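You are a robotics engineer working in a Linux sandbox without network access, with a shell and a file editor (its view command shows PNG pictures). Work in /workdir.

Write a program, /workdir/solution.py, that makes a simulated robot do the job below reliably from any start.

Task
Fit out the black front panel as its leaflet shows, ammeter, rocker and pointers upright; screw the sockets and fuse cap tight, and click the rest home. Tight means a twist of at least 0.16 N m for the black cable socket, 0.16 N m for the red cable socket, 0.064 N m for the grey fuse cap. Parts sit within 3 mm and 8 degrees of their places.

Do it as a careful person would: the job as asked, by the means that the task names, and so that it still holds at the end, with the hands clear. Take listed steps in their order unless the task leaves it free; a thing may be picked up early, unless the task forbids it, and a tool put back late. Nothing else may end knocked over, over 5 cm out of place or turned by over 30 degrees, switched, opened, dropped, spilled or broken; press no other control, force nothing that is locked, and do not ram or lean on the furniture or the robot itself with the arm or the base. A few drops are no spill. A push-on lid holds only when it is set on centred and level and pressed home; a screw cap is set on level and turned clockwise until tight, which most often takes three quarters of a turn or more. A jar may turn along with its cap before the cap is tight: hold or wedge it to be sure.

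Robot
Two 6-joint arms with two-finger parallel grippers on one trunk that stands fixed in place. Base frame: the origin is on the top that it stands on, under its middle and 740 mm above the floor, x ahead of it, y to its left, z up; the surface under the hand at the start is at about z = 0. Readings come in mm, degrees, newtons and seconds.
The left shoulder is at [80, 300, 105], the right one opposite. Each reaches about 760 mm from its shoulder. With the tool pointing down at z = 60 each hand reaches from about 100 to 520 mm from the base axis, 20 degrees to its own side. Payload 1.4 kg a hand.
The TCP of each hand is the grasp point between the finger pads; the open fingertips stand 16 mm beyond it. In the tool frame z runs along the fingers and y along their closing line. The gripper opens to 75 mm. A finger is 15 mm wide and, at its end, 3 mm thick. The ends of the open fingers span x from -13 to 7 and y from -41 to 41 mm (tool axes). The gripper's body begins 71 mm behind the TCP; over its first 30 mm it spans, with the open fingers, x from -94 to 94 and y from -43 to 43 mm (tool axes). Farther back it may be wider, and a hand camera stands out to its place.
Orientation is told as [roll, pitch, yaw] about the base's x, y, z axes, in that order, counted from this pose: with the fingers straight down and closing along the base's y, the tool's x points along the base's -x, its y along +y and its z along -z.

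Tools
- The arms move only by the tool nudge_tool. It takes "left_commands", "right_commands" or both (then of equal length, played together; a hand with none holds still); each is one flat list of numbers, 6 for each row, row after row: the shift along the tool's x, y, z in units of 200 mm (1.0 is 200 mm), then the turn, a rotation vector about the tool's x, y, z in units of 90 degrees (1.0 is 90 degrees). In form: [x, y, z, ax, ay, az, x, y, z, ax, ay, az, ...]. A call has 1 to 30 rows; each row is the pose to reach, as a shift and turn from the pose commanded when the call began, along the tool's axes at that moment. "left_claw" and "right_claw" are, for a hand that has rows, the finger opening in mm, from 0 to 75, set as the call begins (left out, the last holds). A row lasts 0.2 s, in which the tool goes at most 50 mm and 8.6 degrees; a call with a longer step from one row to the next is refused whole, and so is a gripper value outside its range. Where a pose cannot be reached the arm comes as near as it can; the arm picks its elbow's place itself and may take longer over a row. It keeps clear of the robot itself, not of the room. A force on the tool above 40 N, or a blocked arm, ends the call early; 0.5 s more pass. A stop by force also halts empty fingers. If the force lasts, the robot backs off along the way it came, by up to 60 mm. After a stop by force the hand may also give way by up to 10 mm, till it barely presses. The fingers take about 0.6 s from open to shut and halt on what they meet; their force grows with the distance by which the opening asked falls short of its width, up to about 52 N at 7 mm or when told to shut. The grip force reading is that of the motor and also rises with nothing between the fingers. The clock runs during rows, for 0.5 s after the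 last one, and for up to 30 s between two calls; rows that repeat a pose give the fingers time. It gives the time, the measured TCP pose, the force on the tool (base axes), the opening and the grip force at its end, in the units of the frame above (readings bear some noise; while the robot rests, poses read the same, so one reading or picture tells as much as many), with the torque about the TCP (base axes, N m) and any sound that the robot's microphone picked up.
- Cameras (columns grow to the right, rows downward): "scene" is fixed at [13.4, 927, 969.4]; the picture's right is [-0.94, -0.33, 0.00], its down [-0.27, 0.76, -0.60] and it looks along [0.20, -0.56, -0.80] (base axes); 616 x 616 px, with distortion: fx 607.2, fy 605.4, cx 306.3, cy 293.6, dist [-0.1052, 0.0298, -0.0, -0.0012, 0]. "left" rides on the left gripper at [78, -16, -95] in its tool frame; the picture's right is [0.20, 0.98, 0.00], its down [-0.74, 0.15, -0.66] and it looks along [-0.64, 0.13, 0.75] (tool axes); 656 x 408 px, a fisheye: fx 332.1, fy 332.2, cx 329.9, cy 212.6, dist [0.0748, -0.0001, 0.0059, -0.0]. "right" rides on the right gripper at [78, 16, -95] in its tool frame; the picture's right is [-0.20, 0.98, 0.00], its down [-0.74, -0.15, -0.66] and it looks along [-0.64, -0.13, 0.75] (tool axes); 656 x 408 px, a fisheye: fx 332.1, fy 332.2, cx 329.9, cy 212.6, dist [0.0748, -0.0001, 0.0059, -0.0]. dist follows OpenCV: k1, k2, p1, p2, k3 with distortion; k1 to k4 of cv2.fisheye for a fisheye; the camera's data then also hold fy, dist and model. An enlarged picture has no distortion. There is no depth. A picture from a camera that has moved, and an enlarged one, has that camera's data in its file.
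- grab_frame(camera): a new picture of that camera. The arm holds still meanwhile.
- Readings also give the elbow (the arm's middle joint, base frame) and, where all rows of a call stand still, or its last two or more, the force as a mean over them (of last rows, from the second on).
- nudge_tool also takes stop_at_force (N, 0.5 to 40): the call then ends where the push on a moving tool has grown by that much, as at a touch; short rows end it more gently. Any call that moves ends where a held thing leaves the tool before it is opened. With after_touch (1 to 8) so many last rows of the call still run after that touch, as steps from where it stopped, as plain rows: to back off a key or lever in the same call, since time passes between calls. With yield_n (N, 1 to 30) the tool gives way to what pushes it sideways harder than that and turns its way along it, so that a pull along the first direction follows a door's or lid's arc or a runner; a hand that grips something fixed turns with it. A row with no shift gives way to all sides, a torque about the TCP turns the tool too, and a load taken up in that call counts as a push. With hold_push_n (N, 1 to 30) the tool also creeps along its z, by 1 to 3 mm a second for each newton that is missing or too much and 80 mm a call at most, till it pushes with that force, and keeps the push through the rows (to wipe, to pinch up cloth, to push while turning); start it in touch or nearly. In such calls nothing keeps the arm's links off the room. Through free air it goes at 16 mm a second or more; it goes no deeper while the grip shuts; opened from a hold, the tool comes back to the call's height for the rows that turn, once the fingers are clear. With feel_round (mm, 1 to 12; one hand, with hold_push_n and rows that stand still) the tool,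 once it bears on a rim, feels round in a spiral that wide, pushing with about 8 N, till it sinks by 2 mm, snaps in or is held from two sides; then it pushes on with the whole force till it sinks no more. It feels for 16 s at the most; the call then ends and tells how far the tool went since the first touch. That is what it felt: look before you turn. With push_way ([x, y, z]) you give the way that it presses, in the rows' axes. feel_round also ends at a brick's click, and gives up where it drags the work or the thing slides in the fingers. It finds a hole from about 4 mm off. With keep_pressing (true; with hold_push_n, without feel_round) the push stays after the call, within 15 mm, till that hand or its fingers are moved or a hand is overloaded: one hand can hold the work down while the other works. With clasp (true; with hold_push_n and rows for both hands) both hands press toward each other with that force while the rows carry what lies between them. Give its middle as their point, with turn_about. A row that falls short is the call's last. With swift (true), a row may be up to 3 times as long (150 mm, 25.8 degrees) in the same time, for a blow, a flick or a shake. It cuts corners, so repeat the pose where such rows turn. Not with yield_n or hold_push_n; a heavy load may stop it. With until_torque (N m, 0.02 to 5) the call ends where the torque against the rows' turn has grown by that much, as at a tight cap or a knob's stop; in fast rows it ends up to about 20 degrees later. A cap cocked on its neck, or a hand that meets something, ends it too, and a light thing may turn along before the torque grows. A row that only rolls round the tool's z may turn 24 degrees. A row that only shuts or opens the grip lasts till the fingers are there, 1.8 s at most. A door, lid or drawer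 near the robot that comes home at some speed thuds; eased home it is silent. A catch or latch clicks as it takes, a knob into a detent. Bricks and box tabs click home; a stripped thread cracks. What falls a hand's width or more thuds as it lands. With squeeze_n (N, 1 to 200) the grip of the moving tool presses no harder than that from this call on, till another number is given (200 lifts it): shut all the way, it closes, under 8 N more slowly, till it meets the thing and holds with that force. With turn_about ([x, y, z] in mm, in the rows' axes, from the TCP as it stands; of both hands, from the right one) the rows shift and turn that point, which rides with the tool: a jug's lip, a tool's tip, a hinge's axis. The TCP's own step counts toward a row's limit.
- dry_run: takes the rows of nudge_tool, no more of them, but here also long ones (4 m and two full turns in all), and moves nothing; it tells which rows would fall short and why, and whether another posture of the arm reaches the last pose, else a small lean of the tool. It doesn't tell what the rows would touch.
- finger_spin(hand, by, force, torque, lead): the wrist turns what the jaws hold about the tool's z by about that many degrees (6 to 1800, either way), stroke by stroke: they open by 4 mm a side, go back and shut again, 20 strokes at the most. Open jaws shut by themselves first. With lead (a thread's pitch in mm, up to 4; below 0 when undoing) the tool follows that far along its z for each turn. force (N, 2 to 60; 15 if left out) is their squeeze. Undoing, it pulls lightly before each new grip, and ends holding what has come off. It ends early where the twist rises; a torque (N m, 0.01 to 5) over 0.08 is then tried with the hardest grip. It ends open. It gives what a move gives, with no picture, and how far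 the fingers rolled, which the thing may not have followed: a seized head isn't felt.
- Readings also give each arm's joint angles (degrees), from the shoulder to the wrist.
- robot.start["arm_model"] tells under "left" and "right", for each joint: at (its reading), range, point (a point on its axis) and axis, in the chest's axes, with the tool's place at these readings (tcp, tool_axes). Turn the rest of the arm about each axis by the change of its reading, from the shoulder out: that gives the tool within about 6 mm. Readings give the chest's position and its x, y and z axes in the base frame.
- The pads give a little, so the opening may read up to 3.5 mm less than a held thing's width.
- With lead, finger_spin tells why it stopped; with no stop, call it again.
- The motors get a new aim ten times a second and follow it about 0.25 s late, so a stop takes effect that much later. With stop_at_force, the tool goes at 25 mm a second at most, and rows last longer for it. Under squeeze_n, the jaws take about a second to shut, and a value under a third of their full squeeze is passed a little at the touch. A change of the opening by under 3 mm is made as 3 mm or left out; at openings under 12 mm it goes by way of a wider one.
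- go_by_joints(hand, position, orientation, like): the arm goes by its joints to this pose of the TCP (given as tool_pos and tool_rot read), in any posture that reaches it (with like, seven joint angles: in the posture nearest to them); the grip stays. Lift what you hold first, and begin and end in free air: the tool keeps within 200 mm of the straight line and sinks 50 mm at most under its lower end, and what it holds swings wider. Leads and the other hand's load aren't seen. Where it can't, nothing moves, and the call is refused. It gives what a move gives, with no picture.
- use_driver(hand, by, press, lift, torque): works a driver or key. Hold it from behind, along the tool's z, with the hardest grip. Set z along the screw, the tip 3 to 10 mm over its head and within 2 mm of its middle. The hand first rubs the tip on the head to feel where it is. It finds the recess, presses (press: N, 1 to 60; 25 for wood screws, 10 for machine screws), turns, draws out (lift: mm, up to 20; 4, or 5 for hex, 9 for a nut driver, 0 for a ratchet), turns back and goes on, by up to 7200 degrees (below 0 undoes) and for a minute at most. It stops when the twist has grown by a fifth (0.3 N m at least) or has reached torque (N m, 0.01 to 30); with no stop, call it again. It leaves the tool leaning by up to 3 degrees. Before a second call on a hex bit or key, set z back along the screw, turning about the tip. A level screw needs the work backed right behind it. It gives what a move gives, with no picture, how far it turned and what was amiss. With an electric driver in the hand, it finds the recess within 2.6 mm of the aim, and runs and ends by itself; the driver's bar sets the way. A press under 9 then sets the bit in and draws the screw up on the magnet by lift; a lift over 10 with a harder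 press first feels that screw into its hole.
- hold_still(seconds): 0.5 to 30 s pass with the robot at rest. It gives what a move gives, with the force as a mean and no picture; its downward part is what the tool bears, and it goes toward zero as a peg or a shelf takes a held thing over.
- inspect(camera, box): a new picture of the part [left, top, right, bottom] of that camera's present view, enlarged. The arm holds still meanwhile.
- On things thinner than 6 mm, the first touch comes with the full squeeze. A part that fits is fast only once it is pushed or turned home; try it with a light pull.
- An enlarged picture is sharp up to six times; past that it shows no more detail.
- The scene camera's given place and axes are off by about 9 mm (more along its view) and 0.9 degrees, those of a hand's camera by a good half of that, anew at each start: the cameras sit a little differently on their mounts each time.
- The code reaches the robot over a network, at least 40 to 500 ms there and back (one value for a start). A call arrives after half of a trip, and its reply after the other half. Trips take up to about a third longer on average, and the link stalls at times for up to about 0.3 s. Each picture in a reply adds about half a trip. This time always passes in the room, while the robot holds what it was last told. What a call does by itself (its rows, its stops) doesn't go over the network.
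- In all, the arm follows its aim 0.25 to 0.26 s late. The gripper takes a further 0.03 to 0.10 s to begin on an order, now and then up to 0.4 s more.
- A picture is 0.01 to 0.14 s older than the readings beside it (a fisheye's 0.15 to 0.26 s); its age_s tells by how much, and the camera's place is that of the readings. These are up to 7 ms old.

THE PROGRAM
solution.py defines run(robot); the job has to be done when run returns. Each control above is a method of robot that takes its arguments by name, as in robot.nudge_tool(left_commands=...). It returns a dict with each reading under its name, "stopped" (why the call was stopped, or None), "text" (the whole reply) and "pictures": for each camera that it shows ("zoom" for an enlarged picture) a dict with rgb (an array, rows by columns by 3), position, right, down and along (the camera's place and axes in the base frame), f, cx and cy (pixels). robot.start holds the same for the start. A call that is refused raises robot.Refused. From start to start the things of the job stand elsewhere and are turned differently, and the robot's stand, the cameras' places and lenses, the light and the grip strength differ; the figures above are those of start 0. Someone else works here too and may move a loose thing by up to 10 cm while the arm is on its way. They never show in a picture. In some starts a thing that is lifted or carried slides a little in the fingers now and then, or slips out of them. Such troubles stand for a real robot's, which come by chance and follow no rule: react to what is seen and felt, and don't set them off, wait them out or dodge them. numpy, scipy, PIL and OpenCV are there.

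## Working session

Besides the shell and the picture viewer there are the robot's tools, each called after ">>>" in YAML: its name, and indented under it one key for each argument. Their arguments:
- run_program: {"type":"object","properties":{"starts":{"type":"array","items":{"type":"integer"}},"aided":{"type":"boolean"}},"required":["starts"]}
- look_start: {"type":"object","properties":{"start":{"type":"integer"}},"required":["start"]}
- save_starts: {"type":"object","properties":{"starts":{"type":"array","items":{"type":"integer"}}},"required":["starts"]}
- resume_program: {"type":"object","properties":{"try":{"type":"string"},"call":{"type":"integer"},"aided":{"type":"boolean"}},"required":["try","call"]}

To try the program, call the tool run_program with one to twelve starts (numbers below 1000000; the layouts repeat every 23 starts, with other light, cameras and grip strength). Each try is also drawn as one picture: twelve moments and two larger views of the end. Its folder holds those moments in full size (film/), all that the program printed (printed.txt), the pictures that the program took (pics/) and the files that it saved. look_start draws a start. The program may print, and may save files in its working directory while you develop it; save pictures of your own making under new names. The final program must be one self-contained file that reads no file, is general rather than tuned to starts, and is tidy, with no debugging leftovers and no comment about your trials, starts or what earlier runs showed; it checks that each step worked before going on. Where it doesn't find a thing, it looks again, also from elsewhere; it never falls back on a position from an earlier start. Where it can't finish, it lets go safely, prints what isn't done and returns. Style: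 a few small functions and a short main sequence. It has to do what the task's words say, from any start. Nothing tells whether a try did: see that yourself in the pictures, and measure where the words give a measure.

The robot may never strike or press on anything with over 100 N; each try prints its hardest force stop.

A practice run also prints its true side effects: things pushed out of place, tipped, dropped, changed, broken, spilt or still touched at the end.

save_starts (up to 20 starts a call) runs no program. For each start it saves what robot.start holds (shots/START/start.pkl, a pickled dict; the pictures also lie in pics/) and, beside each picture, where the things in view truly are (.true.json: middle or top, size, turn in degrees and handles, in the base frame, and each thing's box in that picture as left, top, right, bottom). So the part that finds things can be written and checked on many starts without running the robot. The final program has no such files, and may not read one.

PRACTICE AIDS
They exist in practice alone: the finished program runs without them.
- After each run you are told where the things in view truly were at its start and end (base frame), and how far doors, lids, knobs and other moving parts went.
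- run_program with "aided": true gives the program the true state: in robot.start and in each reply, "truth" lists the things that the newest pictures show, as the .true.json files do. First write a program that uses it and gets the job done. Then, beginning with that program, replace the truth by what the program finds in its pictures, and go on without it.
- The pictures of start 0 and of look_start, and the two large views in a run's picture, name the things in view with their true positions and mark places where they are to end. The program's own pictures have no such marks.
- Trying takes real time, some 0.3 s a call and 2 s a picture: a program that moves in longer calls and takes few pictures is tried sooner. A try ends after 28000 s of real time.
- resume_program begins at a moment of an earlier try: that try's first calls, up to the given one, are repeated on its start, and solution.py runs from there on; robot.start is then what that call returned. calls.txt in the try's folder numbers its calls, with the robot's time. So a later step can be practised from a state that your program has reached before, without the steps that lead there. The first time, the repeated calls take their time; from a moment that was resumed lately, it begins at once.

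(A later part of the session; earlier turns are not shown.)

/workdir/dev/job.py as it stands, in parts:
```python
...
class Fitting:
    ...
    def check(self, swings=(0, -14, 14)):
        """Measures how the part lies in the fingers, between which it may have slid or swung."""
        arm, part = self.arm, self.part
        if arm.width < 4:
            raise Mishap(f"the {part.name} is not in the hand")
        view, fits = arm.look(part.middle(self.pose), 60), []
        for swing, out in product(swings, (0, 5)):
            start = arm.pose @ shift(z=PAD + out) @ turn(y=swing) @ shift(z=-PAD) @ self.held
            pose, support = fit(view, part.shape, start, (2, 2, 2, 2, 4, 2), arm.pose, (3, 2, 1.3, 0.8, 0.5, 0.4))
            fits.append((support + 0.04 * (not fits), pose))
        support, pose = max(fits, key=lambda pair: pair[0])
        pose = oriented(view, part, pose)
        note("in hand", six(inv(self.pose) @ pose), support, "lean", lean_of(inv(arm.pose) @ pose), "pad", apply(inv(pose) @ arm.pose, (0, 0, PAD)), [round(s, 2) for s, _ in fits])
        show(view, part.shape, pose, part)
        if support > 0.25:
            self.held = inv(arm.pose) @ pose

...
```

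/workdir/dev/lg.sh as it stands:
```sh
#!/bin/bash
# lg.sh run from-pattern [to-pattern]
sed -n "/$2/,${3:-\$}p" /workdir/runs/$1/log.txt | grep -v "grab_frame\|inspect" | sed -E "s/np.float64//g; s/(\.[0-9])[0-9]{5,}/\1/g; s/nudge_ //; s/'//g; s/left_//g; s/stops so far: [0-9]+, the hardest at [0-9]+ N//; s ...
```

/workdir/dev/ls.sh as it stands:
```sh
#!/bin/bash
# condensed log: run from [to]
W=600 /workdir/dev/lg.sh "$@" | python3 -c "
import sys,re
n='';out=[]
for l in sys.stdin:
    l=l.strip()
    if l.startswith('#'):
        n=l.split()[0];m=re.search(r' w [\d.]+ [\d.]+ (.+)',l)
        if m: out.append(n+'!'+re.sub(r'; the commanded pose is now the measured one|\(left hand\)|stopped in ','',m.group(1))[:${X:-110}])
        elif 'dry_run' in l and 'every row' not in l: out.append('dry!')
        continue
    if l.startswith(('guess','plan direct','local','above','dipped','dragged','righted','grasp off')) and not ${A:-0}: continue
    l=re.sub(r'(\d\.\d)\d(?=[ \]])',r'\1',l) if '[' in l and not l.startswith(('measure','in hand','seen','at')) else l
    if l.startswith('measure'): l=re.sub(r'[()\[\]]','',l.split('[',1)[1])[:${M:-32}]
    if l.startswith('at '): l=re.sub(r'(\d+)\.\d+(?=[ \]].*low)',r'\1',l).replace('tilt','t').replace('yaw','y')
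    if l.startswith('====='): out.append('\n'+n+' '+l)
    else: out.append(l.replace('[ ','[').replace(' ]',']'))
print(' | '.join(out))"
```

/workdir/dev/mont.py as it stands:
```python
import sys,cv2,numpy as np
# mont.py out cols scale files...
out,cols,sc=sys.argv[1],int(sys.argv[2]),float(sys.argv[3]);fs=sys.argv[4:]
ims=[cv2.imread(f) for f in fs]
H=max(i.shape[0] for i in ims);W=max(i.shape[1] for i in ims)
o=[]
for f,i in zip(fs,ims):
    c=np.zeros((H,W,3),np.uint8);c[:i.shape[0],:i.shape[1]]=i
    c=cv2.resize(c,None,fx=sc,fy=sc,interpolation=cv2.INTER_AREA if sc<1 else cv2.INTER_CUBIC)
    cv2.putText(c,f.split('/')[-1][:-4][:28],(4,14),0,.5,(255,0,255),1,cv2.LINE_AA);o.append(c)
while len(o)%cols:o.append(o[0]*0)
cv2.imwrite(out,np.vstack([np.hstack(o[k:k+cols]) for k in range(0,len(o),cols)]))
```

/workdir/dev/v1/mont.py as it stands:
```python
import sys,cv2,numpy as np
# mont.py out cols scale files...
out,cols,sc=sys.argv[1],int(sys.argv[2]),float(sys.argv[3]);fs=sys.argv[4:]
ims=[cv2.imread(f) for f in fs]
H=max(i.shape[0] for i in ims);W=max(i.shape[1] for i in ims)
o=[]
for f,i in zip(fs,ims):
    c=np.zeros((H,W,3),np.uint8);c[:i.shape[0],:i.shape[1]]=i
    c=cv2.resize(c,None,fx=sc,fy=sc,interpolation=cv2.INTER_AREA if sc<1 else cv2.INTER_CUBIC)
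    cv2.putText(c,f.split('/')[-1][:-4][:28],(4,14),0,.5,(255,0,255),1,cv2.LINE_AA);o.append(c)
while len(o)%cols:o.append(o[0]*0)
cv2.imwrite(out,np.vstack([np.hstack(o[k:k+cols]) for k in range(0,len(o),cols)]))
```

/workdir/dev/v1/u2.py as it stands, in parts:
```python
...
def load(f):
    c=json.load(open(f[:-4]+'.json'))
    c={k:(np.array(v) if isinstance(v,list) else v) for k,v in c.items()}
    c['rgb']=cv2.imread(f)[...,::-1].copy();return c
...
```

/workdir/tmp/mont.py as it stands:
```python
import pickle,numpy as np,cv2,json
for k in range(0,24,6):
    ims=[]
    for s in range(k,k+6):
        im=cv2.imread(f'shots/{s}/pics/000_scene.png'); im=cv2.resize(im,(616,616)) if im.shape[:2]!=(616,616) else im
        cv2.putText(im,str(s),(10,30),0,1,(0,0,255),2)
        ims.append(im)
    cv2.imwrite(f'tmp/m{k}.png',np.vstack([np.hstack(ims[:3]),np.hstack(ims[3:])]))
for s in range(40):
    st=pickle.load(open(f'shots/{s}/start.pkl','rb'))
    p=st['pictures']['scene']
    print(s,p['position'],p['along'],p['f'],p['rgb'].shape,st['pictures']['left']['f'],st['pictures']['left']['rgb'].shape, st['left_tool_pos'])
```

View /workdir/tmp/m.png

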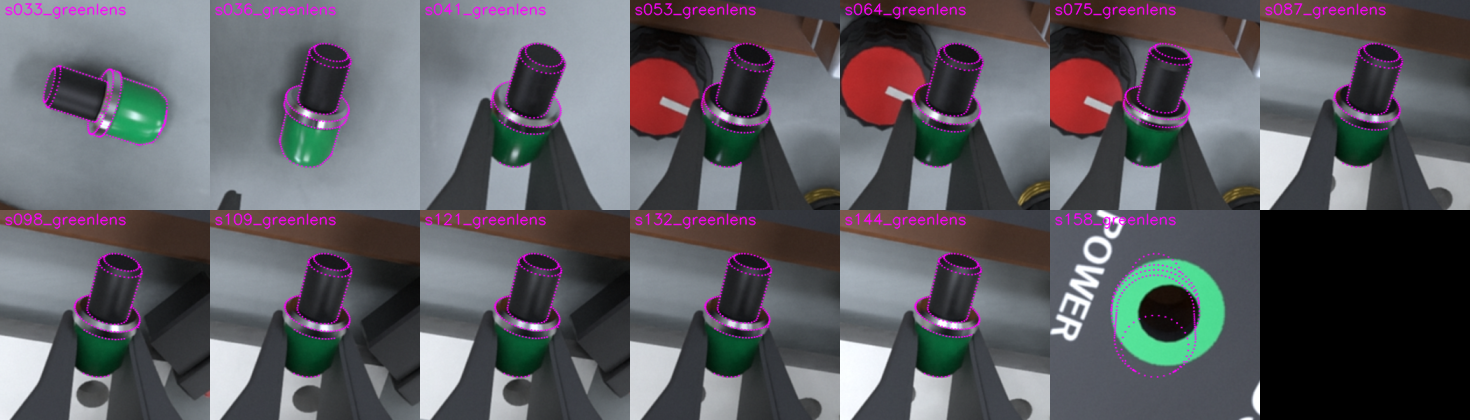

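```bash
cd /workdir; sed -i 's/, \[round(s, 2) for s, _ in fits\])/)/' dev/job.py; for s in 20 9 14 12 16 17; do echo "## $s"; dev/ls.sh 022_start$s "=====" "/===== black/" | sed -E 's/ \[np.float32[^]]*\]//g' | cut -c1-1300; done
```

```text
## 20

 ===== green lens | green lens 0.47 fuse cap 0.14 fu | at [322 122 7] low -0.35 t -0.09 y -44.93 0.51 | plan 15.71 5.79 lean -95.0 tilt 0.03 detour | confirm [0.7 1.1 -0.2] [-0.1 0.0 0.0] 0.4 0.51 | in hand [-0.12 -0.51 -1.61 -0.06 -1.32 -0.] 0.74 lean -93.68 pad [0.18 0.48 26.15] | down off [0.0 -0.3 0.8 0.1 0.1 0.3] at [231.7 114.7 7.8] -0.09 | green lens 0.42 fuse 0.17 ammete | at [229 112 7] low -0.57 t -0.08 y 42.09 0.57 | plan 8.17 5.49 lean 90.0 tilt -4.71 direct | confirm [-1.0 -0.7 -0.7] [-1.1 -0.1 -0.1] 0.4 0.73 | in hand [-0.79 1.81 -1.01 3.34 0.63 0.03] 0.76 lean 90.63 pad [0.17 -0.33 25.43] | folding [23.9 1.1 45.8] 36.13 | folding [21.7 1.7 46.0] 35.93 | folding [18.0 2.9 50.1] 24.77 | folding [16.7 1.9 50.5] 13.79 | folding [10.6 1.1 54.5] 2.13 | folding [10.5 0.7 53.9] -8.56 | in hand [-3.31 -1.02 1.44 -2.35 6.36 -0.34] 0.6 lean 6.36 pad [0.8 -0.28 24.23] | in hand [-0.27 -0.14 0.4 -0.53 -0.45 -0.02] 0.71 lean 5.91 pad [1.26 -0.36 23.82] | wiggled 0 [-1.1 0.6 -8.5 1.0 1.2 -0.2] | sunk 0 [0.5 0.2 -12.8 0.6 0.1 -0.0] | eased 0 [0.9 0.3 -12.2 0.3 -0.2 0.0] | touch [0.1 0.3 -1.1 -0.8 -0.0 -0.0] | #84!heard: snap | pressed 20 [-1.7 -0.7 2.1 0. -0.9 0.1] | seen [-1.27 -0.55 -1.5 -0.14 -0.22 0.05] 0.7 | 
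#86 ===== black socket | 
#86 ===== fuse | fuse 0.48 ammeter 0.07 fuse cap  | at [231 581 19] low 0.39 t 1.0 y 0.99 0.64 | plan 3.02 1.74 lean 0.0 tilt 0.35 direct | confirm [-0.6 -0.3 0.7] [0.5 -1.5 0.1] 0.3 0.6 | in hand [0.93 -0.89 0.45 -0.09 -0.48 -0.03] 0.7 lean 0.46 pad [0.02 0.44 28.03] | in hand [0.17 -0.17 0.1 -0.25 0.04 -0.03] 0.63 lean 0.55 pad [-0.16 0.49 27.94] | wiggled 0 [-0.9 0.3 -7.9 0.1 0.3 -0.5] | sunk 0 [0.2 0.9 -14.0 0.2 -0.4 0.0] | sunk 0 [0.4 0.9 -20.7 0.3 -0.5 0.1] | eased 0 [-0.0 0.0 -20.5 0.0 -0.4 0.2] | touch [0.4 0.4 -1.2 -0.0 -0.3 -0.1] | pressed 20 [0.2 -0.4 0.0 0.2 0.1 -0.1] | pressed 27 [0.8 -1.0 1.1 0.2 0.3 -0.1] | pressed 34 [1.7 -0.4 4.4 0.2 1.0 -0.2] | seen [1.08 -1.66 1.14 -0.66 1.38 0.22] 0.49 | 
#189 ===== fuse cap | fuse cap 0.43 ammeter 0.09 rocke | at [324 663 9] low 0.08 t 1.0 y -0.95 0.32 | plan 5.49 4.39 lean 0.0 tilt -0.2 direct | confirm [1.7 -4.9 0.2] [0.3 0.2 5.1] 0.4 0.43 | in hand [0.03 1.73 0.23 5.07 2.67 0.1] 0.51 lean 5.72 pad [-0.87 -0.18 11.91] | in hand [-0.11 0.04 0.73 -3.83 -2.76 0.08] 0.48 lean 1.03 pad [-0.23 -0.97 11.17] | wiggled 0 [0.5 0.1 5.1 -0.1 0.0 0.2] | sunk 0 [-0.7 -0.4 5.4 -0.5 -0.3 0.3] | eased 0 [-1.2 0.1 6.1 -0.4 -0.2 0.3] | MISHAP the fuse cap did not go in | in hand [-0.11 0.21 0.67 -0.21 -0.54 -0.] 0.48 lean 0.58 pad [-0.01 -1.22 10.5] | wiggled 150 [1.7 -0.9 -5.2 -0.0 -1.3 -0.5] | sunk 150 [2.8 -1.4 -5.5 -0.0 -1.2 -0.5] | eased 150 [2.6 -1.1 -5.1 -0.0 -1.2 -0.4] | range -54 186 True | stroke 0 -> -173.95 total 186.05 z -2.89 Tz -0.03 0.04 None
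## 9

 ===== green lens | green lens 0.47 yellow lens 0.19 | at [386 148 7] low -0.52 t -0.09 y -86.04 0.56 | plan 9.45 6.57 lean 80.0 tilt -15.22 direct | confirm [-0.0 2.7 0.0] [0.3 0.4 0.0] 0.4 0.65 | in hand [-0.47 1.21 -2.09 1.98 -0.18 -0.] 0.8 lean 79.82 pad [0.85 -0.29 26.61] | folding [24.2 0.7 45.2] 25.47 | folding [22.9 1.0 45.1] 25.37 | folding [23.1 0.7 46.0] 18.02 | folding [24.1 0.1 45.7] 10.37 | folding [24.5 -0.4 46.2] 2.53 | folding [24.6 -1.3 46.1] -5.03 | in hand [-24.82 0.42 20.59 -0.78 76.02 -2.28] 0.76 lean 76.05 pad [0.38 -0.37 26.37] | folding [24.3 1.0 46.0] 21.46 | folding [23.0 1.4 46.0] 21.16 | folding [18.9 1.8 50.4] 13.99 | folding [14.6 1.5 54.1] 5.57 | folding [11.1 1.4 55.7] -2.0 | folding [11.4 1.2 55.5] -8.86 | in hand [-3.85 -0.37 2.33 -1.1 6.06 -0.12] 0.69 lean 6.07 pad [1.67 -0.46 24.34] | in hand [-0.42 -0.12 0.76 0.04 -0.8 0.01] 0.72 lean 5.27 pad [2.42 -0.33 23.55] | wiggled 0 [-1.7 -1.0 -10.3 0.0 1.3 -0.4] | sunk 0 [0.2 -0.8 -12.2 0.0 -0.3 -0.2] | eased 0 [0.1 -1.4 -11.8 0.0 -0.5 -0.0] | touch [0.4 0.2 -0.7 0.6 0.3 -0.1] | #81!heard: snap | pressed 20 [-0.9 1.4 2.1 -0.1 -0.0 -0.3] | seen [-0.83 0.76 0.21 0.15 -0.15 -0.45] 0.67 | 
#83 ===== black socket | 
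#83 ===== fuse | fuse 0.4 fuse cap 0.06 ammeter 0 | at [264 131 19] low 0.03 t 1.0 y 1.32 0.55 | plan 3.12 1.7 lean 0.0 tilt -0.26 direct | confirm [0.3 1. 0.3] [-1.5 -0.1 2.3] 0.4 0.53 | in hand [-0.05 1.13 1.45 0.56 -0.16 -0.04] 0.71 lean -0.56 pad [0.45 -0.28 29.36] | in hand [-0.26 -1.47 0.75 -1.39 0.01 0.01] 0.68 lean 0.65 pad [0.7 0.49 28.63] | wiggled 0 [-3.0 0.6 -9.4 0.3 1.5 -0.2] | sunk 0 [-0.1 1.5 -16.8 0.2 0.2 -0.0] | sunk 0 [-0.3 1.2 -24.5 0.3 0.1 0.0] | eased 0 [-0.8 0.1 -24.5 0.2 0.0 -0.0] | touch [-0.3 -0.7 0.2 0.1 -0.1 0.0] | pressed 20 [-0.0 0.1 1.3 -0.0 -0.0 0.1] | pressed 27 [1.2 0.2 2.6 -0.0 0.1 0.2] | pressed 34 [1.6 -0.0 5.5 0.0 0.6 0.3] | seen [0.56 -0.27 0.18 -0.34 -1.6 0.] 0.54 | 
#183 ===== fuse cap | fuse cap 0.35 rocker 0.06 ammete | at [118 665 9] low 0.2 t 1.0 y -6.99 0.5 | plan 2.95 1.76 lean 0.0 tilt 0.38 direct | confirm [-1.3 -1.3 0.] [-0.2 -0.1 -2.2] 0.4 0.44 | in hand [-0.59 -0.65 3.17 -1.4 4.73 -0.01] 0.52 lean -4.73 pad [-0.74 0.44 8.67] | in hand [0.66 -0.07 1.1 -0.18 0.85 0.11] 0.58 lean -5.58 pad [-1.5 0.49 7.55] | wiggled 0 [-0.3 -0.4 -2.8 -0.1 0.5 -0.8] | sunk 0 [-1.3 -0.4 -3.2 -0.0 0.1 -0.6] | eased 0 [-0.8 -0.4 -2.8 0.0 -0.0 -0.5] | range -12 234 True | stroke 0 -> -125.48 total 234.52 z -5.53 Tz -0.05 -0.06 None
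## 14

 ===== green lens | green lens 0.37 fuse cap 0.18 ye | at [263 264 7] low -0.86 t -0.1 y -159.26 0.69 | plan 39.44 25.01 lean 115.0 tilt 19.42 detour | confirm [-0.6 1.0 0.2] [-0.0 0.0 -0.0] 0.4 0.7 | in hand [-1.21 0.82 -0.61 1.58 -0.48 0.02] 0.78 lean 114.52 pad [3.31 -0.64 6.53] | folding [23.5 -1.3 36.7] 37.6 | folding [17.8 -2.0 35.9] 36.5 | folding [8.0 -1.7 44.0] 23.53 | folding [4.5 0.4 49.6] 11.16 | folding [3.9 0.3 53.6] -0.06 | folding [-3.9 4. 57.7] -12.93 | in hand [-1.42 0.35 11.18 0.38 110.55 -3.39] 0.74 lean 110.61 pad [2.72 -0.66 6.1] | folding [23.2 -1.3 38.9] 37.69 | folding [16.2 -1.4 38.9] 36.5 | folding [7.0 -1.2 46.5] 23.5 | folding [3.9 0.2 51.2] 11.24 | folding [3.8 0.4 54.4] 0.33 | folding [-16.3 6.4 64.4] -15.29 | in hand [-2.39 0.38 8.54 0.82 100.76 -4.29] 0.73 lean 100.85 pad [1.47 -0.67 5.53] | down off [-1.1 0.5 -1. 0.0 -0.2 -0.0] at [105.8 503.4 7.8] -0.09 | green lens 0.47 fuse 0.22 fuse c | at [111 504 7] low -0.22 t -0.08 y -102.63 0.68 | plan 7.95 4.88 lean 90.0 tilt -4.85 direct | confirm [-0.1 -0.2 0.2] [-0.0 -0.0 0.0] 0.5 0.69 | in hand [-0.88 0.48 -1.23 -0.11 -0.11 0.06] 0.82 lean 89.89 pad [1.66 -0.53 25.87] | folding [24.4 2.0 46.9] 35.44 | folding [23.0 2.7 46.8] 35.15 | folding [19.6 2.5 50.] 24.56 | folding [16.7 2.3 52.5] 13.2 | foldi
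#114 ===== black socket
## 12

 ===== green lens | green lens 0.47 yellow lens 0.19 | at [217 259 7] low -0.36 t -0.08 y -15.45 0.51 | plan 19.97 6.92 lean -110.0 tilt -15.2 detour | confirm [-1.6 0.8 -0.4] [0.1 -0.0 0.0] 0.4 0.55 | in hand [0.32 -0.86 0.24 -0.85 -2.54 0.01] 0.69 lean -107.46 pad [0.31 0.51 23.86] | down off [0.2 1.0 -0.7 -0.1 0.1 -0.3] at [147.1 506.4 7.8] -0.09 | green lens 0.34 fuse 0.17 fuse c | at [145 501 7] low -0.37 t -0.1 y 159.91 0.61 | plan 7.45 5.2 lean 90.0 tilt -5.45 direct | confirm [0.9 -1.7 -0.5] [-0.0 0.3 -0.0] 0.5 0.69 | in hand [-0.52 1.22 -1.09 1.16 -0.96 -0.08] 0.78 lean 89.04 pad [0.72 -0.72 24.96] | folding [24.0 -0.0 44.9] 34.2 | folding [22.0 0.8 44.9] 34.0 | folding [22.2 0.8 46.6] 24.32 | folding [22.8 -0.8 46.9] 13.95 | folding [22.6 -2.0 47.0] 3.96 | folding [22.3 -1.8 47.0] -6.26 | in hand [-23.79 -0.04 21.82 -0.93 80.71 -1.09] 0.73 lean 80.71 pad [0.87 -0.66 24.69] | folding [23.9 -0.4 44.1] 26.0 | folding [22.4 -0.0 44.3] 25.7 | folding [22.5 -0.8 45.6] 18.12 | folding [22.9 -2.5 48.0] 9.7 | folding [22.9 -3.1 48.1] 1.8 | folding [22.7 -2.6 47.3] -5.91 | in hand [-22.86 0.01 19.04 -0.29 74.48 -0.41] 0.72 lean 74.48 pad [0.91 -0.66 24.38] | folding [23.4 -0.9 43.1] 20.25 | folding [22.1 -0.3 43.1] 20.17 | folding [21.5 -1.5 44.8] 13.52 | folding [20.8 -2.7 45.9]
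#161 ===== black socket | 
#161 ===== fuse | fuse 0.27 rocker 0.23 fuse cap 0 | at [317 248 5] low -0.01 t 0.0 y 1.7 0.05 | fuse 0.28 rocker 0.18 fuse cap 0 | at [318 215 4] low -0.06 t -0.0 y 179.97 0.23 | MISHAP there is no room to take the fuse |  | ammeter 0.22 fuse 0.18 fuse cap  | fuse 0.24 ammeter 0.09 fuse cap  | fuse 0.32 rocker 0.23 fuse cap 0 | at [314 215 5] low -0.0 t -0.0 y 178.88 0.18 | fuse 0.19 rocker 0.07 ammeter 0. | fuse 0.25 rocker 0.17 fuse cap 0 | at [358 215 4] low -0.05 t -0.0 y 178.66 0.19 | ammeter 0.21 fuse 0.18 fuse cap  | fuse 0.24 ammeter 0.1 rocker 0.0 | fuse 0.18 yellow lens 0.12 fuse  | fuse 0.2 ammeter 0.19 fuse cap 0 | fuse cap 0.22 rocker 0.21 fuse 0 | fuse 0.23 ammeter 0.1 fuse cap 0 | MISHAP the fuse is not to be found | fuse 0.2 fuse cap 0.17 rocker 0. | fuse 0.23 ammeter 0.1 rocker 0.0 | fuse 0.26 rocker 0.18 fuse cap 0 | at [350 215 4] low -0.03 t -0.0 y 175.27 0.2 | fuse 0.28 rocker 0.18 fuse cap 0 | at [318 215 4] low -0.08 t -0.0 y -179.73 0.2 | MISHAP there is no room to take the fuse |  | fuse 0.25 ammeter 0.1 fuse cap 0 | fuse 0.18 rocker 0.07 ammeter 0. | fuse 0.31 rocker 0.2 fuse cap 0. | at [341 215 4] low -0.05 t -0.0 y 178.63 0.19 | fuse 0.18 rocker 0.07 ammeter 0. | ammeter 0.2 fuse 0.18 fuse cap 0 | fuse 0.27 ammeter 0.1 rocker 0.0 | at [162 733 5] low
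#394 ===== fuse cap | fuse cap 0.4 fuse 0.12 ammeter 0 | at [242 665 9] low 0.13 t 1.0 y 2.66 0.4 | plan 2.75 1.77 lean 0.0 tilt 0.15 direct | confirm [1.1 -2.8 -0.2] [0.3 -0.0 1.2] 0.3 0.41 | in hand [-0.6 1.35 -0.29 0.66 0.72 0.03] 0.57 lean 0.95 pad [0.21 -1.08 10.52] | in hand [-0.37 0.03 0.51 -0.17 0.08 0.1] 0.46 lean 0.93 pad [0.57 -1.14 10.] | wiggled 0 [3.2 -0.2 -2.9 -0.4 -0.2 -0.8] | sunk 0 [1.2 0.3 -2.8 -0.2 -0.2 -0.7] | eased 0 [0.7 0.3 -2.3 -0.3 -0.1 -0.6] | MISHAP the fuse cap did not go in | in hand [-0.52 0.37 -0.55 0.45 0.97 -0.1] 0.47 lean 2.0 pad [0.91 -1.43 10.59] | wiggled 150 [0.1 0.9 -0.9 -0.8 -0.7 -0.4] | sunk 150 [1.4 0.4 -1.1 -0.2 -0.4 -0.4] | eased 150 [0.5 0.6 -0.6 -0.0 -0.3 -0.1] | MISHAP the fuse cap did not go in | in hand [0.24 -0.61 -1. -5.21 -8.56 -0.16] 0.46 lean -8.02 pad [2.38 -1.86 11.23] | wiggled 270 [-0.7 -0.5 -3.4 0.0 0.5 -0.7] | sunk 270 [-0.3 0.6 -3.6 -0.0 0.2 -0.4] | eased 270 [-1.3 0.8 -2.9 0.2 0.4 -0.2] | range -144 102 True | stroke 0 -> 101.78 total 101.78 z -1.22 Tz -0.12 0.04 None | stroke -144 -> 101.92 total 347.7 z -1.64 Tz 0.04 0.01 None | #457!row 26 : the torque grew by the amount asked | stroke -144 -> 45.29 total 536.99 z -1.2 Tz 0.02 -0.12 stopped in row 26 (left hand): the torque grew by the amount asked; the commanded p
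## 16

 ===== green lens | green lens 0.48 fuse 0.13 fuse c | at [176 223 7] low -0.41 t -0.09 y -71.37 0.56 | dry! | dry! | dry! | plan 26.34 10.39 lean -125.0 tilt -29.94 detour | confirm [-1.0 0.1 -0.7] [0.4 0.2 0.1] 0.5 0.66 | in hand [-0.14 -0.57 0.32 -0.52 0.62 0.05] 0.8 lean -125.62 pad [-1.68 0.37 22.16] | down off [0.0 -0.5 0.7 0.1 0.2 -0.2] at [108.9 539.3 7.8] -0.09 | green lens 0.37 fuse 0.14 fuse c | at [111 546 7] low -0.69 t -0.1 y 166.28 0.69 | plan 8.93 5.74 lean 95.0 tilt -0.57 direct | confirm [0.7 -1.1 -0.4] [-0.1 0.2 -0.0] 0.5 0.74 | in hand [-1.91 0.96 -0.83 1.38 0.05 0.18] 0.78 lean 95.05 pad [1.44 -0.38 24.27] | folding [23.6 -1.0 45.4] 38.29 | folding [22.7 -1.8 45.4] 38.19 | folding [19.3 -0.9 49.0] 26.51 | folding [19.5 -1.0 49.7] 15.17 | folding [20.4 -1.8 49.8] 4.15 | folding [21.1 -1.9 48.3] -6.85 | in hand [-20.69 0.11 17.5 -0.67 69.95 -1.13] 0.81 lean 69.95 pad [1.24 -0.42 23.11] | folding [22.7 -1.3 43.0] 14.96 | folding [21.2 -1.2 43.4] 14.66 | folding [21.3 -1.8 44.7] 9.43 | folding [21.4 -2.2 46.0] 4.12 | folding [21.8 -2.7 46.7] -0.92 | folding [22.3 -3.7 46.1] -5.76 | in hand [-20.76 0.18 15.97 0.13 69.21 -0.47] 0.79 lean 69.22 pad [1.14 -0.45 23.11] | folding [22.6 1.5 46.6] 13.87 | folding [21.1 1.7 47.1] 13.67 | folding [21.3 1.0 48.4] 8.94 | fol
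#161 ===== black socket | 
#161 ===== fuse | fuse 0.42 fuse cap 0.06 yellow l | at [281 143 19] low 0.05 t 1.0 y 1.37 0.58 | plan 2.96 1.67 lean 0.0 tilt -0.24 direct | confirm [0.3 1. 0.4] [-1.6 -0.0 1.2] 0.4 0.58 | in hand [-0.05 1.4 0.42 1.3 -0.1 -0.] 0.7 lean -1.17 pad [0.52 0.03 31.21] | in hand [-0.34 -1.35 0.7 -1.32 0.08 -0.01] 0.73 lean 0.01 pad [0.82 0.68 30.54] | wiggled 0 [-3.1 0.8 -8.2 0.5 1.3 -0.4] | sunk 0 [-0.9 1.3 -15.0 0.2 0.2 0.0] | sunk 0 [-1.1 1.4 -21.2 0.1 0.1 -0.2] | eased 0 [-1.3 0.1 -22.2 0.0 -0.0 -0.2] | touch [-0.5 0.3 -0.7 -0.1 -0.1 0.2] | pressed 20 [-0.9 0.0 0.5 -0.0 -0.1 0.2] | pressed 27 [-0.3 0.7 1.1 -0.0 0.0 0.2] | pressed 34 [0.8 0.2 4.8 -0.0 0.7 0.2] | seen [0.83 -0.4 -0.27 -1.15 -1.61 0.05] 0.57 | 
#276 ===== fuse cap | fuse cap 0.38 yellow lens 0.2 am | at [439 588 9] low -0.36 t 1.0 y -1.74 0.52 | plan 13.11 3.67 lean 15.0 tilt 14.78 detour | confirm [-1.4 1.3 -0.0] [0.1 -0.0 3.4] 0.2 0.32 | MISHAP the fuse cap is not where it was | fuse cap 0.23 yellow lens 0.19 a |  |  | fuse cap 0.25 ammeter 0.19 yello | fuse cap 0.2 rocker 0.17 ammeter |  | fuse cap 0.24 yellow lens 0.2 am | fuse cap 0.18 rocker 0.14 ammete | fuse cap 0.23 rocker 0.2 blue kn |  | ammeter 0.31 fuse cap 0.17 rocke | yellow lens 0.47 fuse cap 0.22 a | MISHAP the fuse cap is not to be found | fuse cap 0.21 ammeter 0.21 rocke |  | fuse cap 0.23 rocker 0.2 red soc | fuse cap 0.23 yellow lens 0.19 a | fuse cap 0.26 yellow lens 0.19 a | at [328 289 10] low 0.01 t -0.0 y -174.83 0.09 | fuse cap 0.25 yellow lens 0.2 am | at [437 590 9] low -0.27 t 1.0 y -2.68 0.46 | plan 13.97 4.1 lean 20.0 tilt 19.82 detour | confirm [-0.1 -0.0 0.0] [0.0 -0.2 -0.4] 0.0 0.2 | MISHAP the fuse cap is not where it was | fuse cap 0.26 yellow lens 0.2 am | at [437 589 10] low -0.27 t -0.01 y -129.59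 0.28 | plan 70.17 36.7 lean 110.0 tilt 19.69 detour | confirm [1.8 15.7 -0.] [0.3 0.1 0.0] 0.0 0.18 | MISHAP the fuse cap is not where it was
## 17

 ===== green lens | green lens 0.47 fuse 0.09 fuse c | at [520. 114 7] low -0.3 t -0.09 y 99.73 0.67 | plan 29.82 16.34 lean 110.0 tilt 14.69 detour | confirm [0.5 0.6 0.5] [-0.5 -0.4 -0.0] 0.4 0.67 | MISHAP the hand is held up | green lens 0.46 fuse 0.1 fuse ca | at [520 114 7] low -0.32 t -0.09 y 99.88 0.68 | plan 29.87 16.39 lean 110.0 tilt 14.63 detour | confirm [0.0 0.2 0.6] [-0.4 -0.4 -0.0] 0.4 0.65 | in hand [-1.4 0.37 0.83 -0.31 0.2 0.03] 0.72 lean 110.2 pad [2.07 -0.45 14.73] | folding [21.8 0.2 38.5] 37.47 | folding [17.0 0.2 38.2] 36.77 | folding [13.0 2.4 42.0] 24.64 | folding [12.1 2.8 47.5] 13.21 | folding [4.1 3.7 52.6] 0.43 | folding [5.0 2.9 53.0] -10.36 | in hand [-11.08 -0.08 21.67 0.01 109.93 0.6] 0.74 lean 109.94 pad [2.04 -0.49 14.72] | folding [22.1 -1.6 40.9] 37.77 | folding [16.4 -1.1 39.2] 36.47 | folding [13.1 1.3 44.6] 24.43 | folding [12.3 1.4 48.8] 13.11 | folding [4.0 1.8 52.8] 0.43 | folding [-22.0 8.1 66.0] -16.77 | in hand [-11.16 -0.13 21.5 0. 109.16 0.61] 0.72 lean 109.16 pad [2.08 -0.48 14.69] | folding [20.3 -0.0 35.2] 37.29 | folding [17.6 -0.5 36.9] 37.09 | folding [12.8 1.2 41.3] 24.85 | folding [12.1 1.5 45.2] 13.33 | folding [4.3 1.8 52.1] 0.74 | folding [4.8 1.3 51.6] -9.94 | in hand [-11.18 -0.13 21.46 0.05 108.87 0.63] 0.7 lean 108.87
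#149 ===== black socket
```

```bash
cd /workdir; ls dev/v1; grep -n -i -A28 "def fold\|def swing" dev/v1/*.py | head -90; dev/lg.sh 022_start13 "#41 " "/#53 /" | cut -c1-200
```

```text
arm.py
bench.py
blob.py
e1.py
e2.py
e3.py
e4.py
e5.py
e6.py
e7.py
e8.py
geo.py
job.py
kin.py
kin0.py
lib0.py
match.py
models.py
mont.py
panel.py
parts.py
plan.py
t1.py
t2.py
t3.py
t4.py
t5.py
tail.py
u2.py
util.py
vis.py
in hand [-0.94 1.26 -0.63 1.23 -0.72 0.17] 0.8 lean 94.28 pad [ 1.34 -0.75 23.9 ] [np.float32(0.8) np.float32(0.42) np.float32(0.47) np.float32(0.14) np.float32(0.3) np.float32(0.57)]
#42 13 t 94.2 [317.5 544.6 66.7] F [0.8 1.6 0.9] Tz -0.01 w 12.5 38.1 
#43 2 t 95.2 [307.7 529.2 57.9] F [1.8 1.5 0.7] Tz -0.05 w 12.5 38.7 
#44 2 t 96.4 [308.1 525.4 62.4] F [-0.9 -0.1 -1.0] Tz -0.06 w 12.5 37.7 
#45 2 t 97.5 [311.4 527.3 66.2] F [-1.3 -0.3 -0.7] Tz -0.06 w 12.5 37.6 
#46 4 t 99.0 [312.5 520.4 65.8] F [1.7 3.5 1.6] Tz -0.07 w 12.5 37.9 
folding [23.67 -1.46 47.45] 38.78
#47 4 t 100.6 [312.9 519.2 65.6] F [1.0 4.8 -0.5] Tz 0.03 w 12.5 37.6 
folding [22.37 -1.87 47.21] 38.37
#48 7 t 102.7 [310.2 522.7 67.1] F [-0.8 6.4 -3.1] Tz 0.04 w 12.5 37.6 
folding [21.94 0.53 48.85] 27.41
#49 6 t 104.6 [309.9 525.3 71.8] F [-1.0 6.6 -1.3] Tz 0.04 w 12.5 38.2 
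folding [20.83 -0.08 54.76] 15.9
#50 6 t 106.5 [308.8 528.5 66.9] F [-1.4 6.4 -2.2] Tz 0.04 w 12.5 37.6 
folding [20.91 -0.33 51.97] 4.69
#51 5 t 108.2 [307.6 531.2 60.3] F [-0.7 6.0 -2.9] Tz 0.06 w 12.5 37.8 
folding [21.25 -0.75 48.04] -6.34
#52 6 t 110.1 [304.7 541.1 69.6] F [-1.5 -1.0 -0.5] Tz 0.01 w 12.5 37.7 
```

```bash
cd /workdir; grep -n -i "squeeze\|def " dev/v1/job.py | head -40; grep -n -i -B2 -A25 "wall" dev/v1/job.py | head -70; grep -n "squeeze" dev/e[0-9].py dev/e10.py | cut -c1-200
```

```text
4:def take(bench, part):
21:    arm.grip(0, squeeze_n=40)
27:def in_hand(bench, part, held):
40:def let_go(arm):
47:def put_down(bench, part, held, depot):
57:def bring(bench, part, held):
72:def slip_in(bench, part, home, held):
79:    def at(out, up, tilt):
82:    def where(s): note(s, angle, six(inv(rim) @ arm.pose @ held))
96:def press(bench, part):
107:def screw(bench, part, home, held):
71-
72-def slip_in(bench, part, home, held):
73:    """Dips one edge of the part in, draws it to the wall, rights it and lets it sink; returns how deep."""
74-    arm, rim = bench.arm, shift(z=part.travel) @ home
75-    angle = Plan(bench, part).dip(home, held)
76-    way = (rim @ turn(z=angle))[:3, 0] * (-1 if part.cup else 1)
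77-    aside = 3.5 if len(part.widths) > 1 else 2.0
78-
79-    def at(out, up, tilt):
80-        return shift(*way * out) @ shift(z=up) @ rim @ tipped(angle, tilt) @ inv(held)
81-
82-    def where(s): note(s, angle, six(inv(rim) @ arm.pose @ held))
83-    arm.move(at(aside, 7, part.dip), 1.0)
84-    where("above")
85-    arm.slide(at(aside, -7, part.dip))
86-    where("dipped")
87-    arm.slide(at(-7, -7, part.dip))
88-    where("dragged")
89-    arm.slide(at(-6, -8, 0))
90-    where("righted")
91-    arm.slide(at(0, -part.travel - 6, 0))
92-    where("sunk")
93-    return (rim - arm.pose @ held)[2, 3]
94-
95-
96-def press(bench, part):
97-    arm, tool = bench.arm, Plan(bench, part).press()
98-    arm.travel(shift(z=22) @ tool, left_claw=0)
dev/e8.py:6:    arm.move(shift(z=10) @ tool, 1.5, left_claw=0, squeeze_n=10); where('over')
```

```bash
cd /workdir; grep -h "curve\|heard" runs/022_*/log.txt | sed -E 's/^\[ *[0-9]+\] //; s/.*heard/heard/' | cut -c1-230; for s in 13 20 9 12; do echo "## $s"; dev/lg.sh 022_start$s "===== fuse cap" | grep "^above\|^dipped\|^wiggled\|^eased\|^local" | cut -c1-70 | tr '\n' '|'; echo; done; grep -h stroke runs/022_*/log.txt | sed -E 's/^\[ *[0-9]+\] //' | grep -v "None$" | cut -c1-80
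```

```text
curve 0.1:-0.15 0.3:0.00 0.6:0.16 1.9:0.25 3.0:0.25 4.5:0.24 6.1:0.28 7.7:0.26 8.8:0.25 10.6:0.25 11.9:0.31 12.1:0.53 12.6:0.78 14.5:0.58 15.8:0.58 18.0:0.50
curve 0.0:-0.17 0.2:0.00 0.4:0.18 1.0:0.27 2.2:0.33 3.6:0.32 5.0:0.32 6.6:0.30 8.1:0.33 8.8:0.51 9.3:0.65 10.0:0.83 10.6:0.93 11.1:1.02 12.5:1.05 13.4:1.14
curve -0.3:-0.10 0.1:0.08 1.3:0.07 2.3:0.10 3.8:0.13 5.4:0.06 7.1:0.13 8.5:0.17 10.0:0.09 10.7:0.20 12.1:0.26 13.2:0.26 14.3:0.28 15.9:0.29 17.3:0.35 18.4:0.42
curve 0.1:-0.17 0.3:-0.04 0.4:0.11 0.8:0.25 2.3:0.32 3.6:0.34 5.5:0.27 6.9:0.32 7.6:0.55 7.9:0.65 8.3:0.86 9.0:0.91 10.3:1.01 11.0:1.07 13.5:0.99 14.6:0.98
curve -0.1:-0.07 0.1:0.07 0.8:0.13 2.2:0.10 3.9:0.10 5.2:0.13 6.7:0.16 7.5:0.28 8.1:0.35 8.7:0.45 10.1:0.45 12.1:0.45 13.4:0.46 15.1:0.42 16.7:0.44 17.8:0.44
heard: snap
curve 0.1:-0.13 0.2:-0.02 0.4:0.19 0.8:0.29 2.2:0.30 3.5:0.28 4.9:0.37 6.9:0.35 8.5:0.35 9.8:0.28 10.7:0.51 11.1:0.57 11.9:0.65 12.7:0.72 13.7:0.83 14.9:0.92
heard: snap
curve 0.0:-0.21 0.2:0.02 0.5:0.23 1.7:0.27 3.2:0.27 4.5:0.22 5.6:0.30 7.3:0.30 9.0:0.26 10.3:0.33 11.6:0.43 11.8:0.57 12.3:0.76 13.4:0.86 14.2:0.94 15.4:0.99
heard: snap
curve 0.0:-0.11 0.1:0.12 0.2:0.19 0.9:0.28 2.4:0.35 3.9:0.30 4.8:0.35 5.1:0.74 5.9:0.77 7.6:0.81 8.7:0.80 11.3:0.68 12.9:0.66 14.4:0.66 16.5:0.58 18.3:0.50
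## 13
local [ 0.02 -0.23 0.06] [ 0.11 -0.14 -0.12] 0.91|above 150 [ 0.91 -1.63 8.88 4.41 8.03 0.21]|dipped 150 [ 3.02 -1.79 5.36 4.19 7.63 -0.21]|wiggled 150 [ 0.58 0.5 6.46 -0.14 -0.81 -0.82]|eased 150 [ 1.26 -0.56 7.12 -0.34 0.11 -0.39]|local [-0.11 -0.22 -0.37] [ 0.16 0.04 -0.14] 0.86|above 270 [-0.33 1.43 8.58 -9.12 0.23 0.03]|dipped 270 [-0.77 2.23 -1.44 -8.97 -0.29 -0.04]|wiggled 270 [-1.57 0.93 -3.41 1.04 0.01 0.2 ]|eased 270 [-1.48 2.31 -3.47 0.7 -0.21 0.12]|
## 20
local [ 0.54 0.01 -0.4 ] [ 0.16 -0.13 -0.18] 0.76|above 0 [-2.68 -0.73 8.79 -0.14 -8.49 0.03]|dipped 0 [-1.01 -0.09 5.17 -0.52 -9.69 -0.05]|wiggled 0 [ 0.54 0.18 5.18 -0.19 0.05 0.2 ]|eased 0 [-1.23 0.1 6.1 -0.49 -0.23 0.31]|local [1.54 0.98 0.65] [ 0.28 -0.21 -0.16] 0.89|above 150 [ 2.49 -0.59 7.81 4.68 7.82 -0.11]|dipped 150 [ 0.95 -0.74 -2.36 4.64 7.9 -0.3 ]|wiggled 150 [ 1.79 -0.98 -5.23 -0.08 -1.33 -0.5 ]|eased 150 [ 2.65 -1.14 -5.13 -0.04 -1.2 -0.41]|
## 9
local [ 0.79 0.16 -0.16] [ 0.03 -0.15 -0.2 ] 0.84|above 0 [-1.7 -0.68 7.73 -0.3 -8.99 0.18]|dipped 0 [-2.5 1.41 -0.86 -0.13 -9.07 -0.19]|wiggled 0 [-0.37 -0.42 -2.82 -0.13 0.54 -0.82]|eased 0 [-0.81 -0.44 -2.84 0.04 -0.07 -0.53]|
## 12
local [ 0.24 -0.1 -0.35] [ 0.09 0.03 -0.17] 0.83|above 0 [-1.82 0.04 8.92 0.14 -9.14 0.24]|dipped 0 [-2.45 -1.33 -1.96 -0.63 -9.1 -0.03]|wiggled 0 [ 3.2 -0.27 -2.97 -0.49 -0.23 -0.82]|eased 0 [ 0.79 0.39 -2.33 -0.3 -0.12 -0.61]|local [-0.01 0.45 -0.52] [ 0.16 -0. -0.25] 0.83|above 150 [ 1.73 -1.56 9.02 4.73 7.98 -0.08]|dipped 150 [ 1.51 -1.41 -1.47 4.38 7.94 -0.17]|wiggled 150 [ 0.18 0.95 -0.93 -0.85 -0.72 -0.42]|eased 150 [ 0.56 0.62 -0.63 -0.02 -0.35 -0.16]|local [ 0.12 -0.61 -0.53] [ 0.16 -0.25 -0.13] 0.78|above 270 [-0.34 1.86 8.11 -9.16 0.06 -0.13]|dipped 270 [-0.16 0.49 -1.01 -9.42 -0.03 -0.12]|wiggled 270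 [-0.75 -0.59 -3.4 0.03 0.52 -0.74]|eased 270 [-1.35 0.81 -2.99 0.22 0.43 -0.27]|
stroke -222 -> -10.35 total 706.97 z -1.48 Tz -0.09 -0.21 stopped in row 30 (lef
stroke -168 -> 6.36 total 723.53 z -2.09 Tz -0.01 -0.24 stopped in row 26 (left 
stroke -144 -> 45.29 total 536.99 z -1.2 Tz 0.02 -0.12 stopped in row 26 (left h
stroke -204 -> -26.52 total 709.53 z -1.85 Tz 0.04 -0.24 stopped in row 25 (left
stroke -72 -> 60.83 total 540.42 z -0.81 Tz -0.02 -0.11 stopped in row 19 (left 
stroke -186 -> -14.43 total 720.72 z -1.56 Tz -0.07 -0.21 stopped in row 24 (lef
stroke -216 -> -1.71 total 714.65 z -2.01 Tz -0.03 -0.24 stopped in row 30 (left
stroke -216 -> -5.65 total 711.62 z -1.8 Tz 0.04 -0.16 stopped in row 30 (left h
```

```bash
cd /workdir; python3 dev/mont.py tmp/m.png 5 1 runs/022_start13/s261_fuse.png runs/022_start13/s362*.png runs/022_start13/s228*.png runs/022_start13/s30[02]*.png $(ls runs/022_start16/s*fusecap.png | head -5); cat runs/022_start13/printed.txt | head; ls runs/022_start13/pics | head -50 | tr '\n' ' '
```

```text
000_left.json 000_left.png 000_right.json 000_right.png 000_scene.json 000_scene.png 002_left.json 002_left.png 005_left.json 005_left.png 008_left.json 008_left.png 010_left.json 010_left.png 013_left.json 013_left.png 016_left.json 016_left.png 018_left.json 018_left.png 021_left.json 021_left.png 024_left.json 024_left.png 026_left.json 026_left.png 029_left.json 029_left.png 033_left.json 033_left.png 035_left.json 035_left.png 038_left.json 038_left.png 041_left.json 041_left.png 044_zoom.json 044_zoom.png 048_zoom.json 048_zoom.png 054_zoom.json 054_zoom.png 069_zoom.json 069_zoom.png 083_zoom.json 083_zoom.png 096_zoom.json 096_zoom.png 110_zoom.json 110_zoom.png 
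```

View /workdir/tmp/m.png

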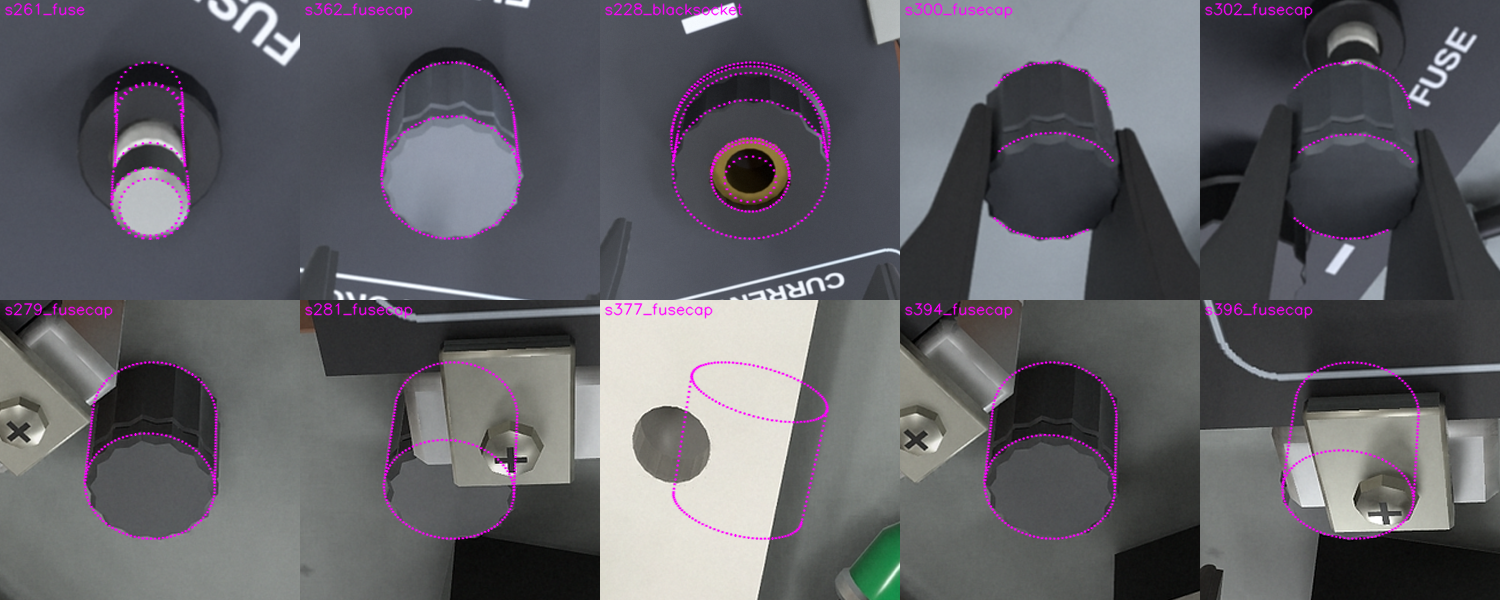

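```bash
cd /workdir; cat > tmp/f1.py <<'E'
import pickle,glob,sys,os
for f in sorted(glob.glob('runs/*/calls.pkl')):
    try: C=pickle.load(open(f,'rb'))
    except Exception as e: continue
    out=[];last=None
    for n,name,k,r in C:
        t=r.get('truth')
        if not t: continue
        if isinstance(t,dict): t=[x for v in t.values() for x in (v['things'] if isinstance(v,dict) else v)]
        for x in t:
            if x['name']==sys.argv[1]:
                p=x.get('middle') or x.get('top')
                if 45<p[2]<75 and (last is None or abs(p[2]-last)>0.15): out.append((n,p[2])); last=p[2]
    if out: print(f.split('/')[1],out[-5:])
E
python3 - <<'E'
import pickle
C=pickle.load(open('/workdir/runs/022_start13/calls.pkl','rb'))
t=[r for n,name,k,r in C if r.get('truth')][-1]['truth']
print(type(t)); 
if isinstance(t,dict): t=[x for v in t.values() for x in (v['things'] if isinstance(v,dict) else v)]
for x in t: print(x)
E
```

```text
<class 'list'>
{'name': 'panel fuse', 'centre': [300.0, 401.0, 53.0], 'size': [10.0, 10.0, 38.0], 'yaw': 136.0, 'tilt': 0, 'foot_top_z': [34.0, 72.0]}
{'name': 'ammeter', 'centre': [356.0, 640.0, 18.0], 'size': [52.0, 52.0, 35.0], 'yaw': 57.0, 'tilt': 0, 'foot_top_z': [0.0, 35.0]}
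{'name': 'mains rocker', 'centre': [454.0, 259.0, 12.0], 'size': [24.0, 32.0, 34.0], 'yaw': 143.0, 'tilt': 90, 'foot_top_z': [0.0, 24.0]}
{'name': 'green lamp lens', 'centre': [377.0, 259.0, 12.0], 'size': [16.0, 16.0, 30.0], 'yaw': -114.0, 'tilt': 126, 'foot_top_z': [-4.0, 29.0]}
{'name': 'yellow lamp lens', 'centre': [220.0, 466.0, 8.0], 'size': [16.0, 16.0, 30.0], 'yaw': 55.0, 'tilt': 95, 'foot_top_z': [-1.0, 17.0]}
{'name': 'black cable socket', 'centre': [300.0, 460.0, 51.0], 'size': [36.0, 36.0, 33.0], 'yaw': -8.0, 'tilt': 0, 'foot_top_z': [34.0, 67.0]}
{'name': 'red cable socket', 'centre': [168.0, 222.0, 17.0], 'size': [36.0, 36.0, 33.0], 'yaw': 102.0, 'tilt': 0, 'foot_top_z': [0.0, 33.0]}
{'name': 'grey fuse cap', 'centre': [300.0, 400.0, 68.0], 'size': [22.0, 22.0, 20.0], 'yaw': 52.0, 'tilt': 0, 'foot_top_z': [58.0, 79.0]}
{'name': 'red pointer knob', 'centre': [332.0, 534.0, 11.0], 'size': [36.0, 36.0, 21.0], 'yaw': 75.0, 'tilt': 0, 'foot_top_z': [0.0, 21.0]}
{'name': 'blue pointer knob', 'centre': [262.0, 193.0, 11.0], 'size': [28.0, 28.0, 21.0], 'yaw': -135.0, 'tilt': 0, 'foot_top_z': [0.0, 21.0]}
{'name': 'red scrap tray', 'centre': [350.0, -390.0, 15.0], 'size': [100.0, 120.0, 30.0], 'yaw': -90.0, 'tilt': 0, 'foot_top_z': [0.0, 30.0]}
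{'name': 'red guard knob', 'centre': [270.0, -285.0, 9.0], 'size': [27.0, 27.0, 17.0], 'yaw': 180.0, 'tilt': 0, 'foot_top_z': [0.0, 17.0]}
{'name': 'clear roller guard', 'centre': [265.0, -165.0, 6.0], 'size': [136.0, 54.0, 12.0], 'yaw': -90.0, 'tilt': 0, 'foot_top_z': [0.0, 12.0]}
{'name': 'drive leaflet', 'centre': [629.0, -175.0, 133.0], 'size': [420.0, 193.0, 265.0], 'yaw': -90.0, 'tilt': 0, 'foot_top_z': [0.0, 265.0]}
{'name': 'panel leaflet', 'centre': [606.0, 420.0, 133.0], 'size': [420.0, 193.0, 265.0], 'yaw': -88.0, 'tilt': 0, 'foot_top_z': [0.0, 265.0]}
{'name': 'yellow roller knob', 'centre': [390.0, -5.0, 9.0], 'size': [27.0, 27.0, 17.0], 'yaw': 180.0, 'tilt': 0, 'foot_top_z': [0.0, 17.0]}
```

```bash
cd /workdir; sed -i "s/p=x.get('middle') or x.get('top')/p=x['centre']/" tmp/f1.py; python3 tmp/f1.py "panel fuse"; grep -l "===== fuse" runs/0[01]*/log.txt | while read f; do echo $f $(sed -n '/===== fuse$/,/===== fuse cap/p' $f | grep -c heard); done | tr '\n' ';'; ls runs/022_start13/film; cat runs/022_start13/printed.txt | tail -5
```

```text
021_start0 [(144, 53.0), (152, 73.0), (153, 69.0), (154, 67.0), (155, 53.0)]
021_start1 [(158, 71.0), (159, 53.0), (168, 72.0), (169, 71.0), (170, 53.0)]
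021_start15 [(257, 53.0), (265, 74.0), (266, 72.0), (267, 69.0), (268, 53.0)]
021_start2 [(163, 74.0), (164, 71.0), (165, 69.0), (166, 55.0), (177, 53.0)]
021_start4 [(159, 58.0), (160, 56.0), (161, 59.0), (162, 61.0), (163, 53.0)]
021_start7 [(139, 53.0), (147, 72.0), (148, 68.0), (149, 66.0), (150, 53.0)]
021_start8 [(105, 48.0), (106, 49.0)]
022_start11 [(118, 58.0), (125, 69.0), (126, 59.0), (127, 53.0)]
022_start13 [(237, 61.0), (246, 69.0), (247, 62.0), (248, 55.0), (251, 53.0)]
022_start16 [(262, 69.0), (263, 62.0), (264, 56.0), (265, 55.0), (267, 53.0)]
022_start20 [(166, 65.0), (175, 70.0), (176, 64.0), (177, 57.0), (180, 53.0)]
022_start9 [(161, 61.0), (169, 68.0), (170, 61.0), (171, 53.0)]
runs/019_start15/log.txt 0;runs/019_start5/log.txt 0;runs/019_start6/log.txt 0;00_0s.png
01_29s.png
02_56s.png
03_95s.png
04_122s.png
05_157s.png
06_198s.png
07_249s.png
08_316s.png
09_442s.png
10_549s.png
11_662s.png
```

```bash
cd /workdir; ls tmp/*.png | head -80 | tr '\n' ' '; ls start0 start0/pics; python3 -c "
import cv2
print(cv2.imread('runs/022_start13/film.png').shape)"; grep -rn "51.5\|16.5" dev/v1/parts.py | cut -c1-200
```

```text
tmp/a.png tmp/a_010_start0.png tmp/a_010_start29.png tmp/a_010_start6.png tmp/b.png tmp/fit_blueknob.png tmp/fit_cap.png tmp/fit_fuse.png tmp/fit_lens.png tmp/fit_redknob.png tmp/fit_rocker.png tmp/fit_socket.png tmp/m.png tmp/m0.png tmp/m12.png tmp/m18.png tmp/m6.png tmp/panel_009_start29.png tmp/panel_009_start6.png tmp/z.png start0:
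pics

start0/pics:
000_left.json
000_left.png
000_right.json
000_right.png
000_scene.json
000_scene.png
(1000, 1280, 3)
```

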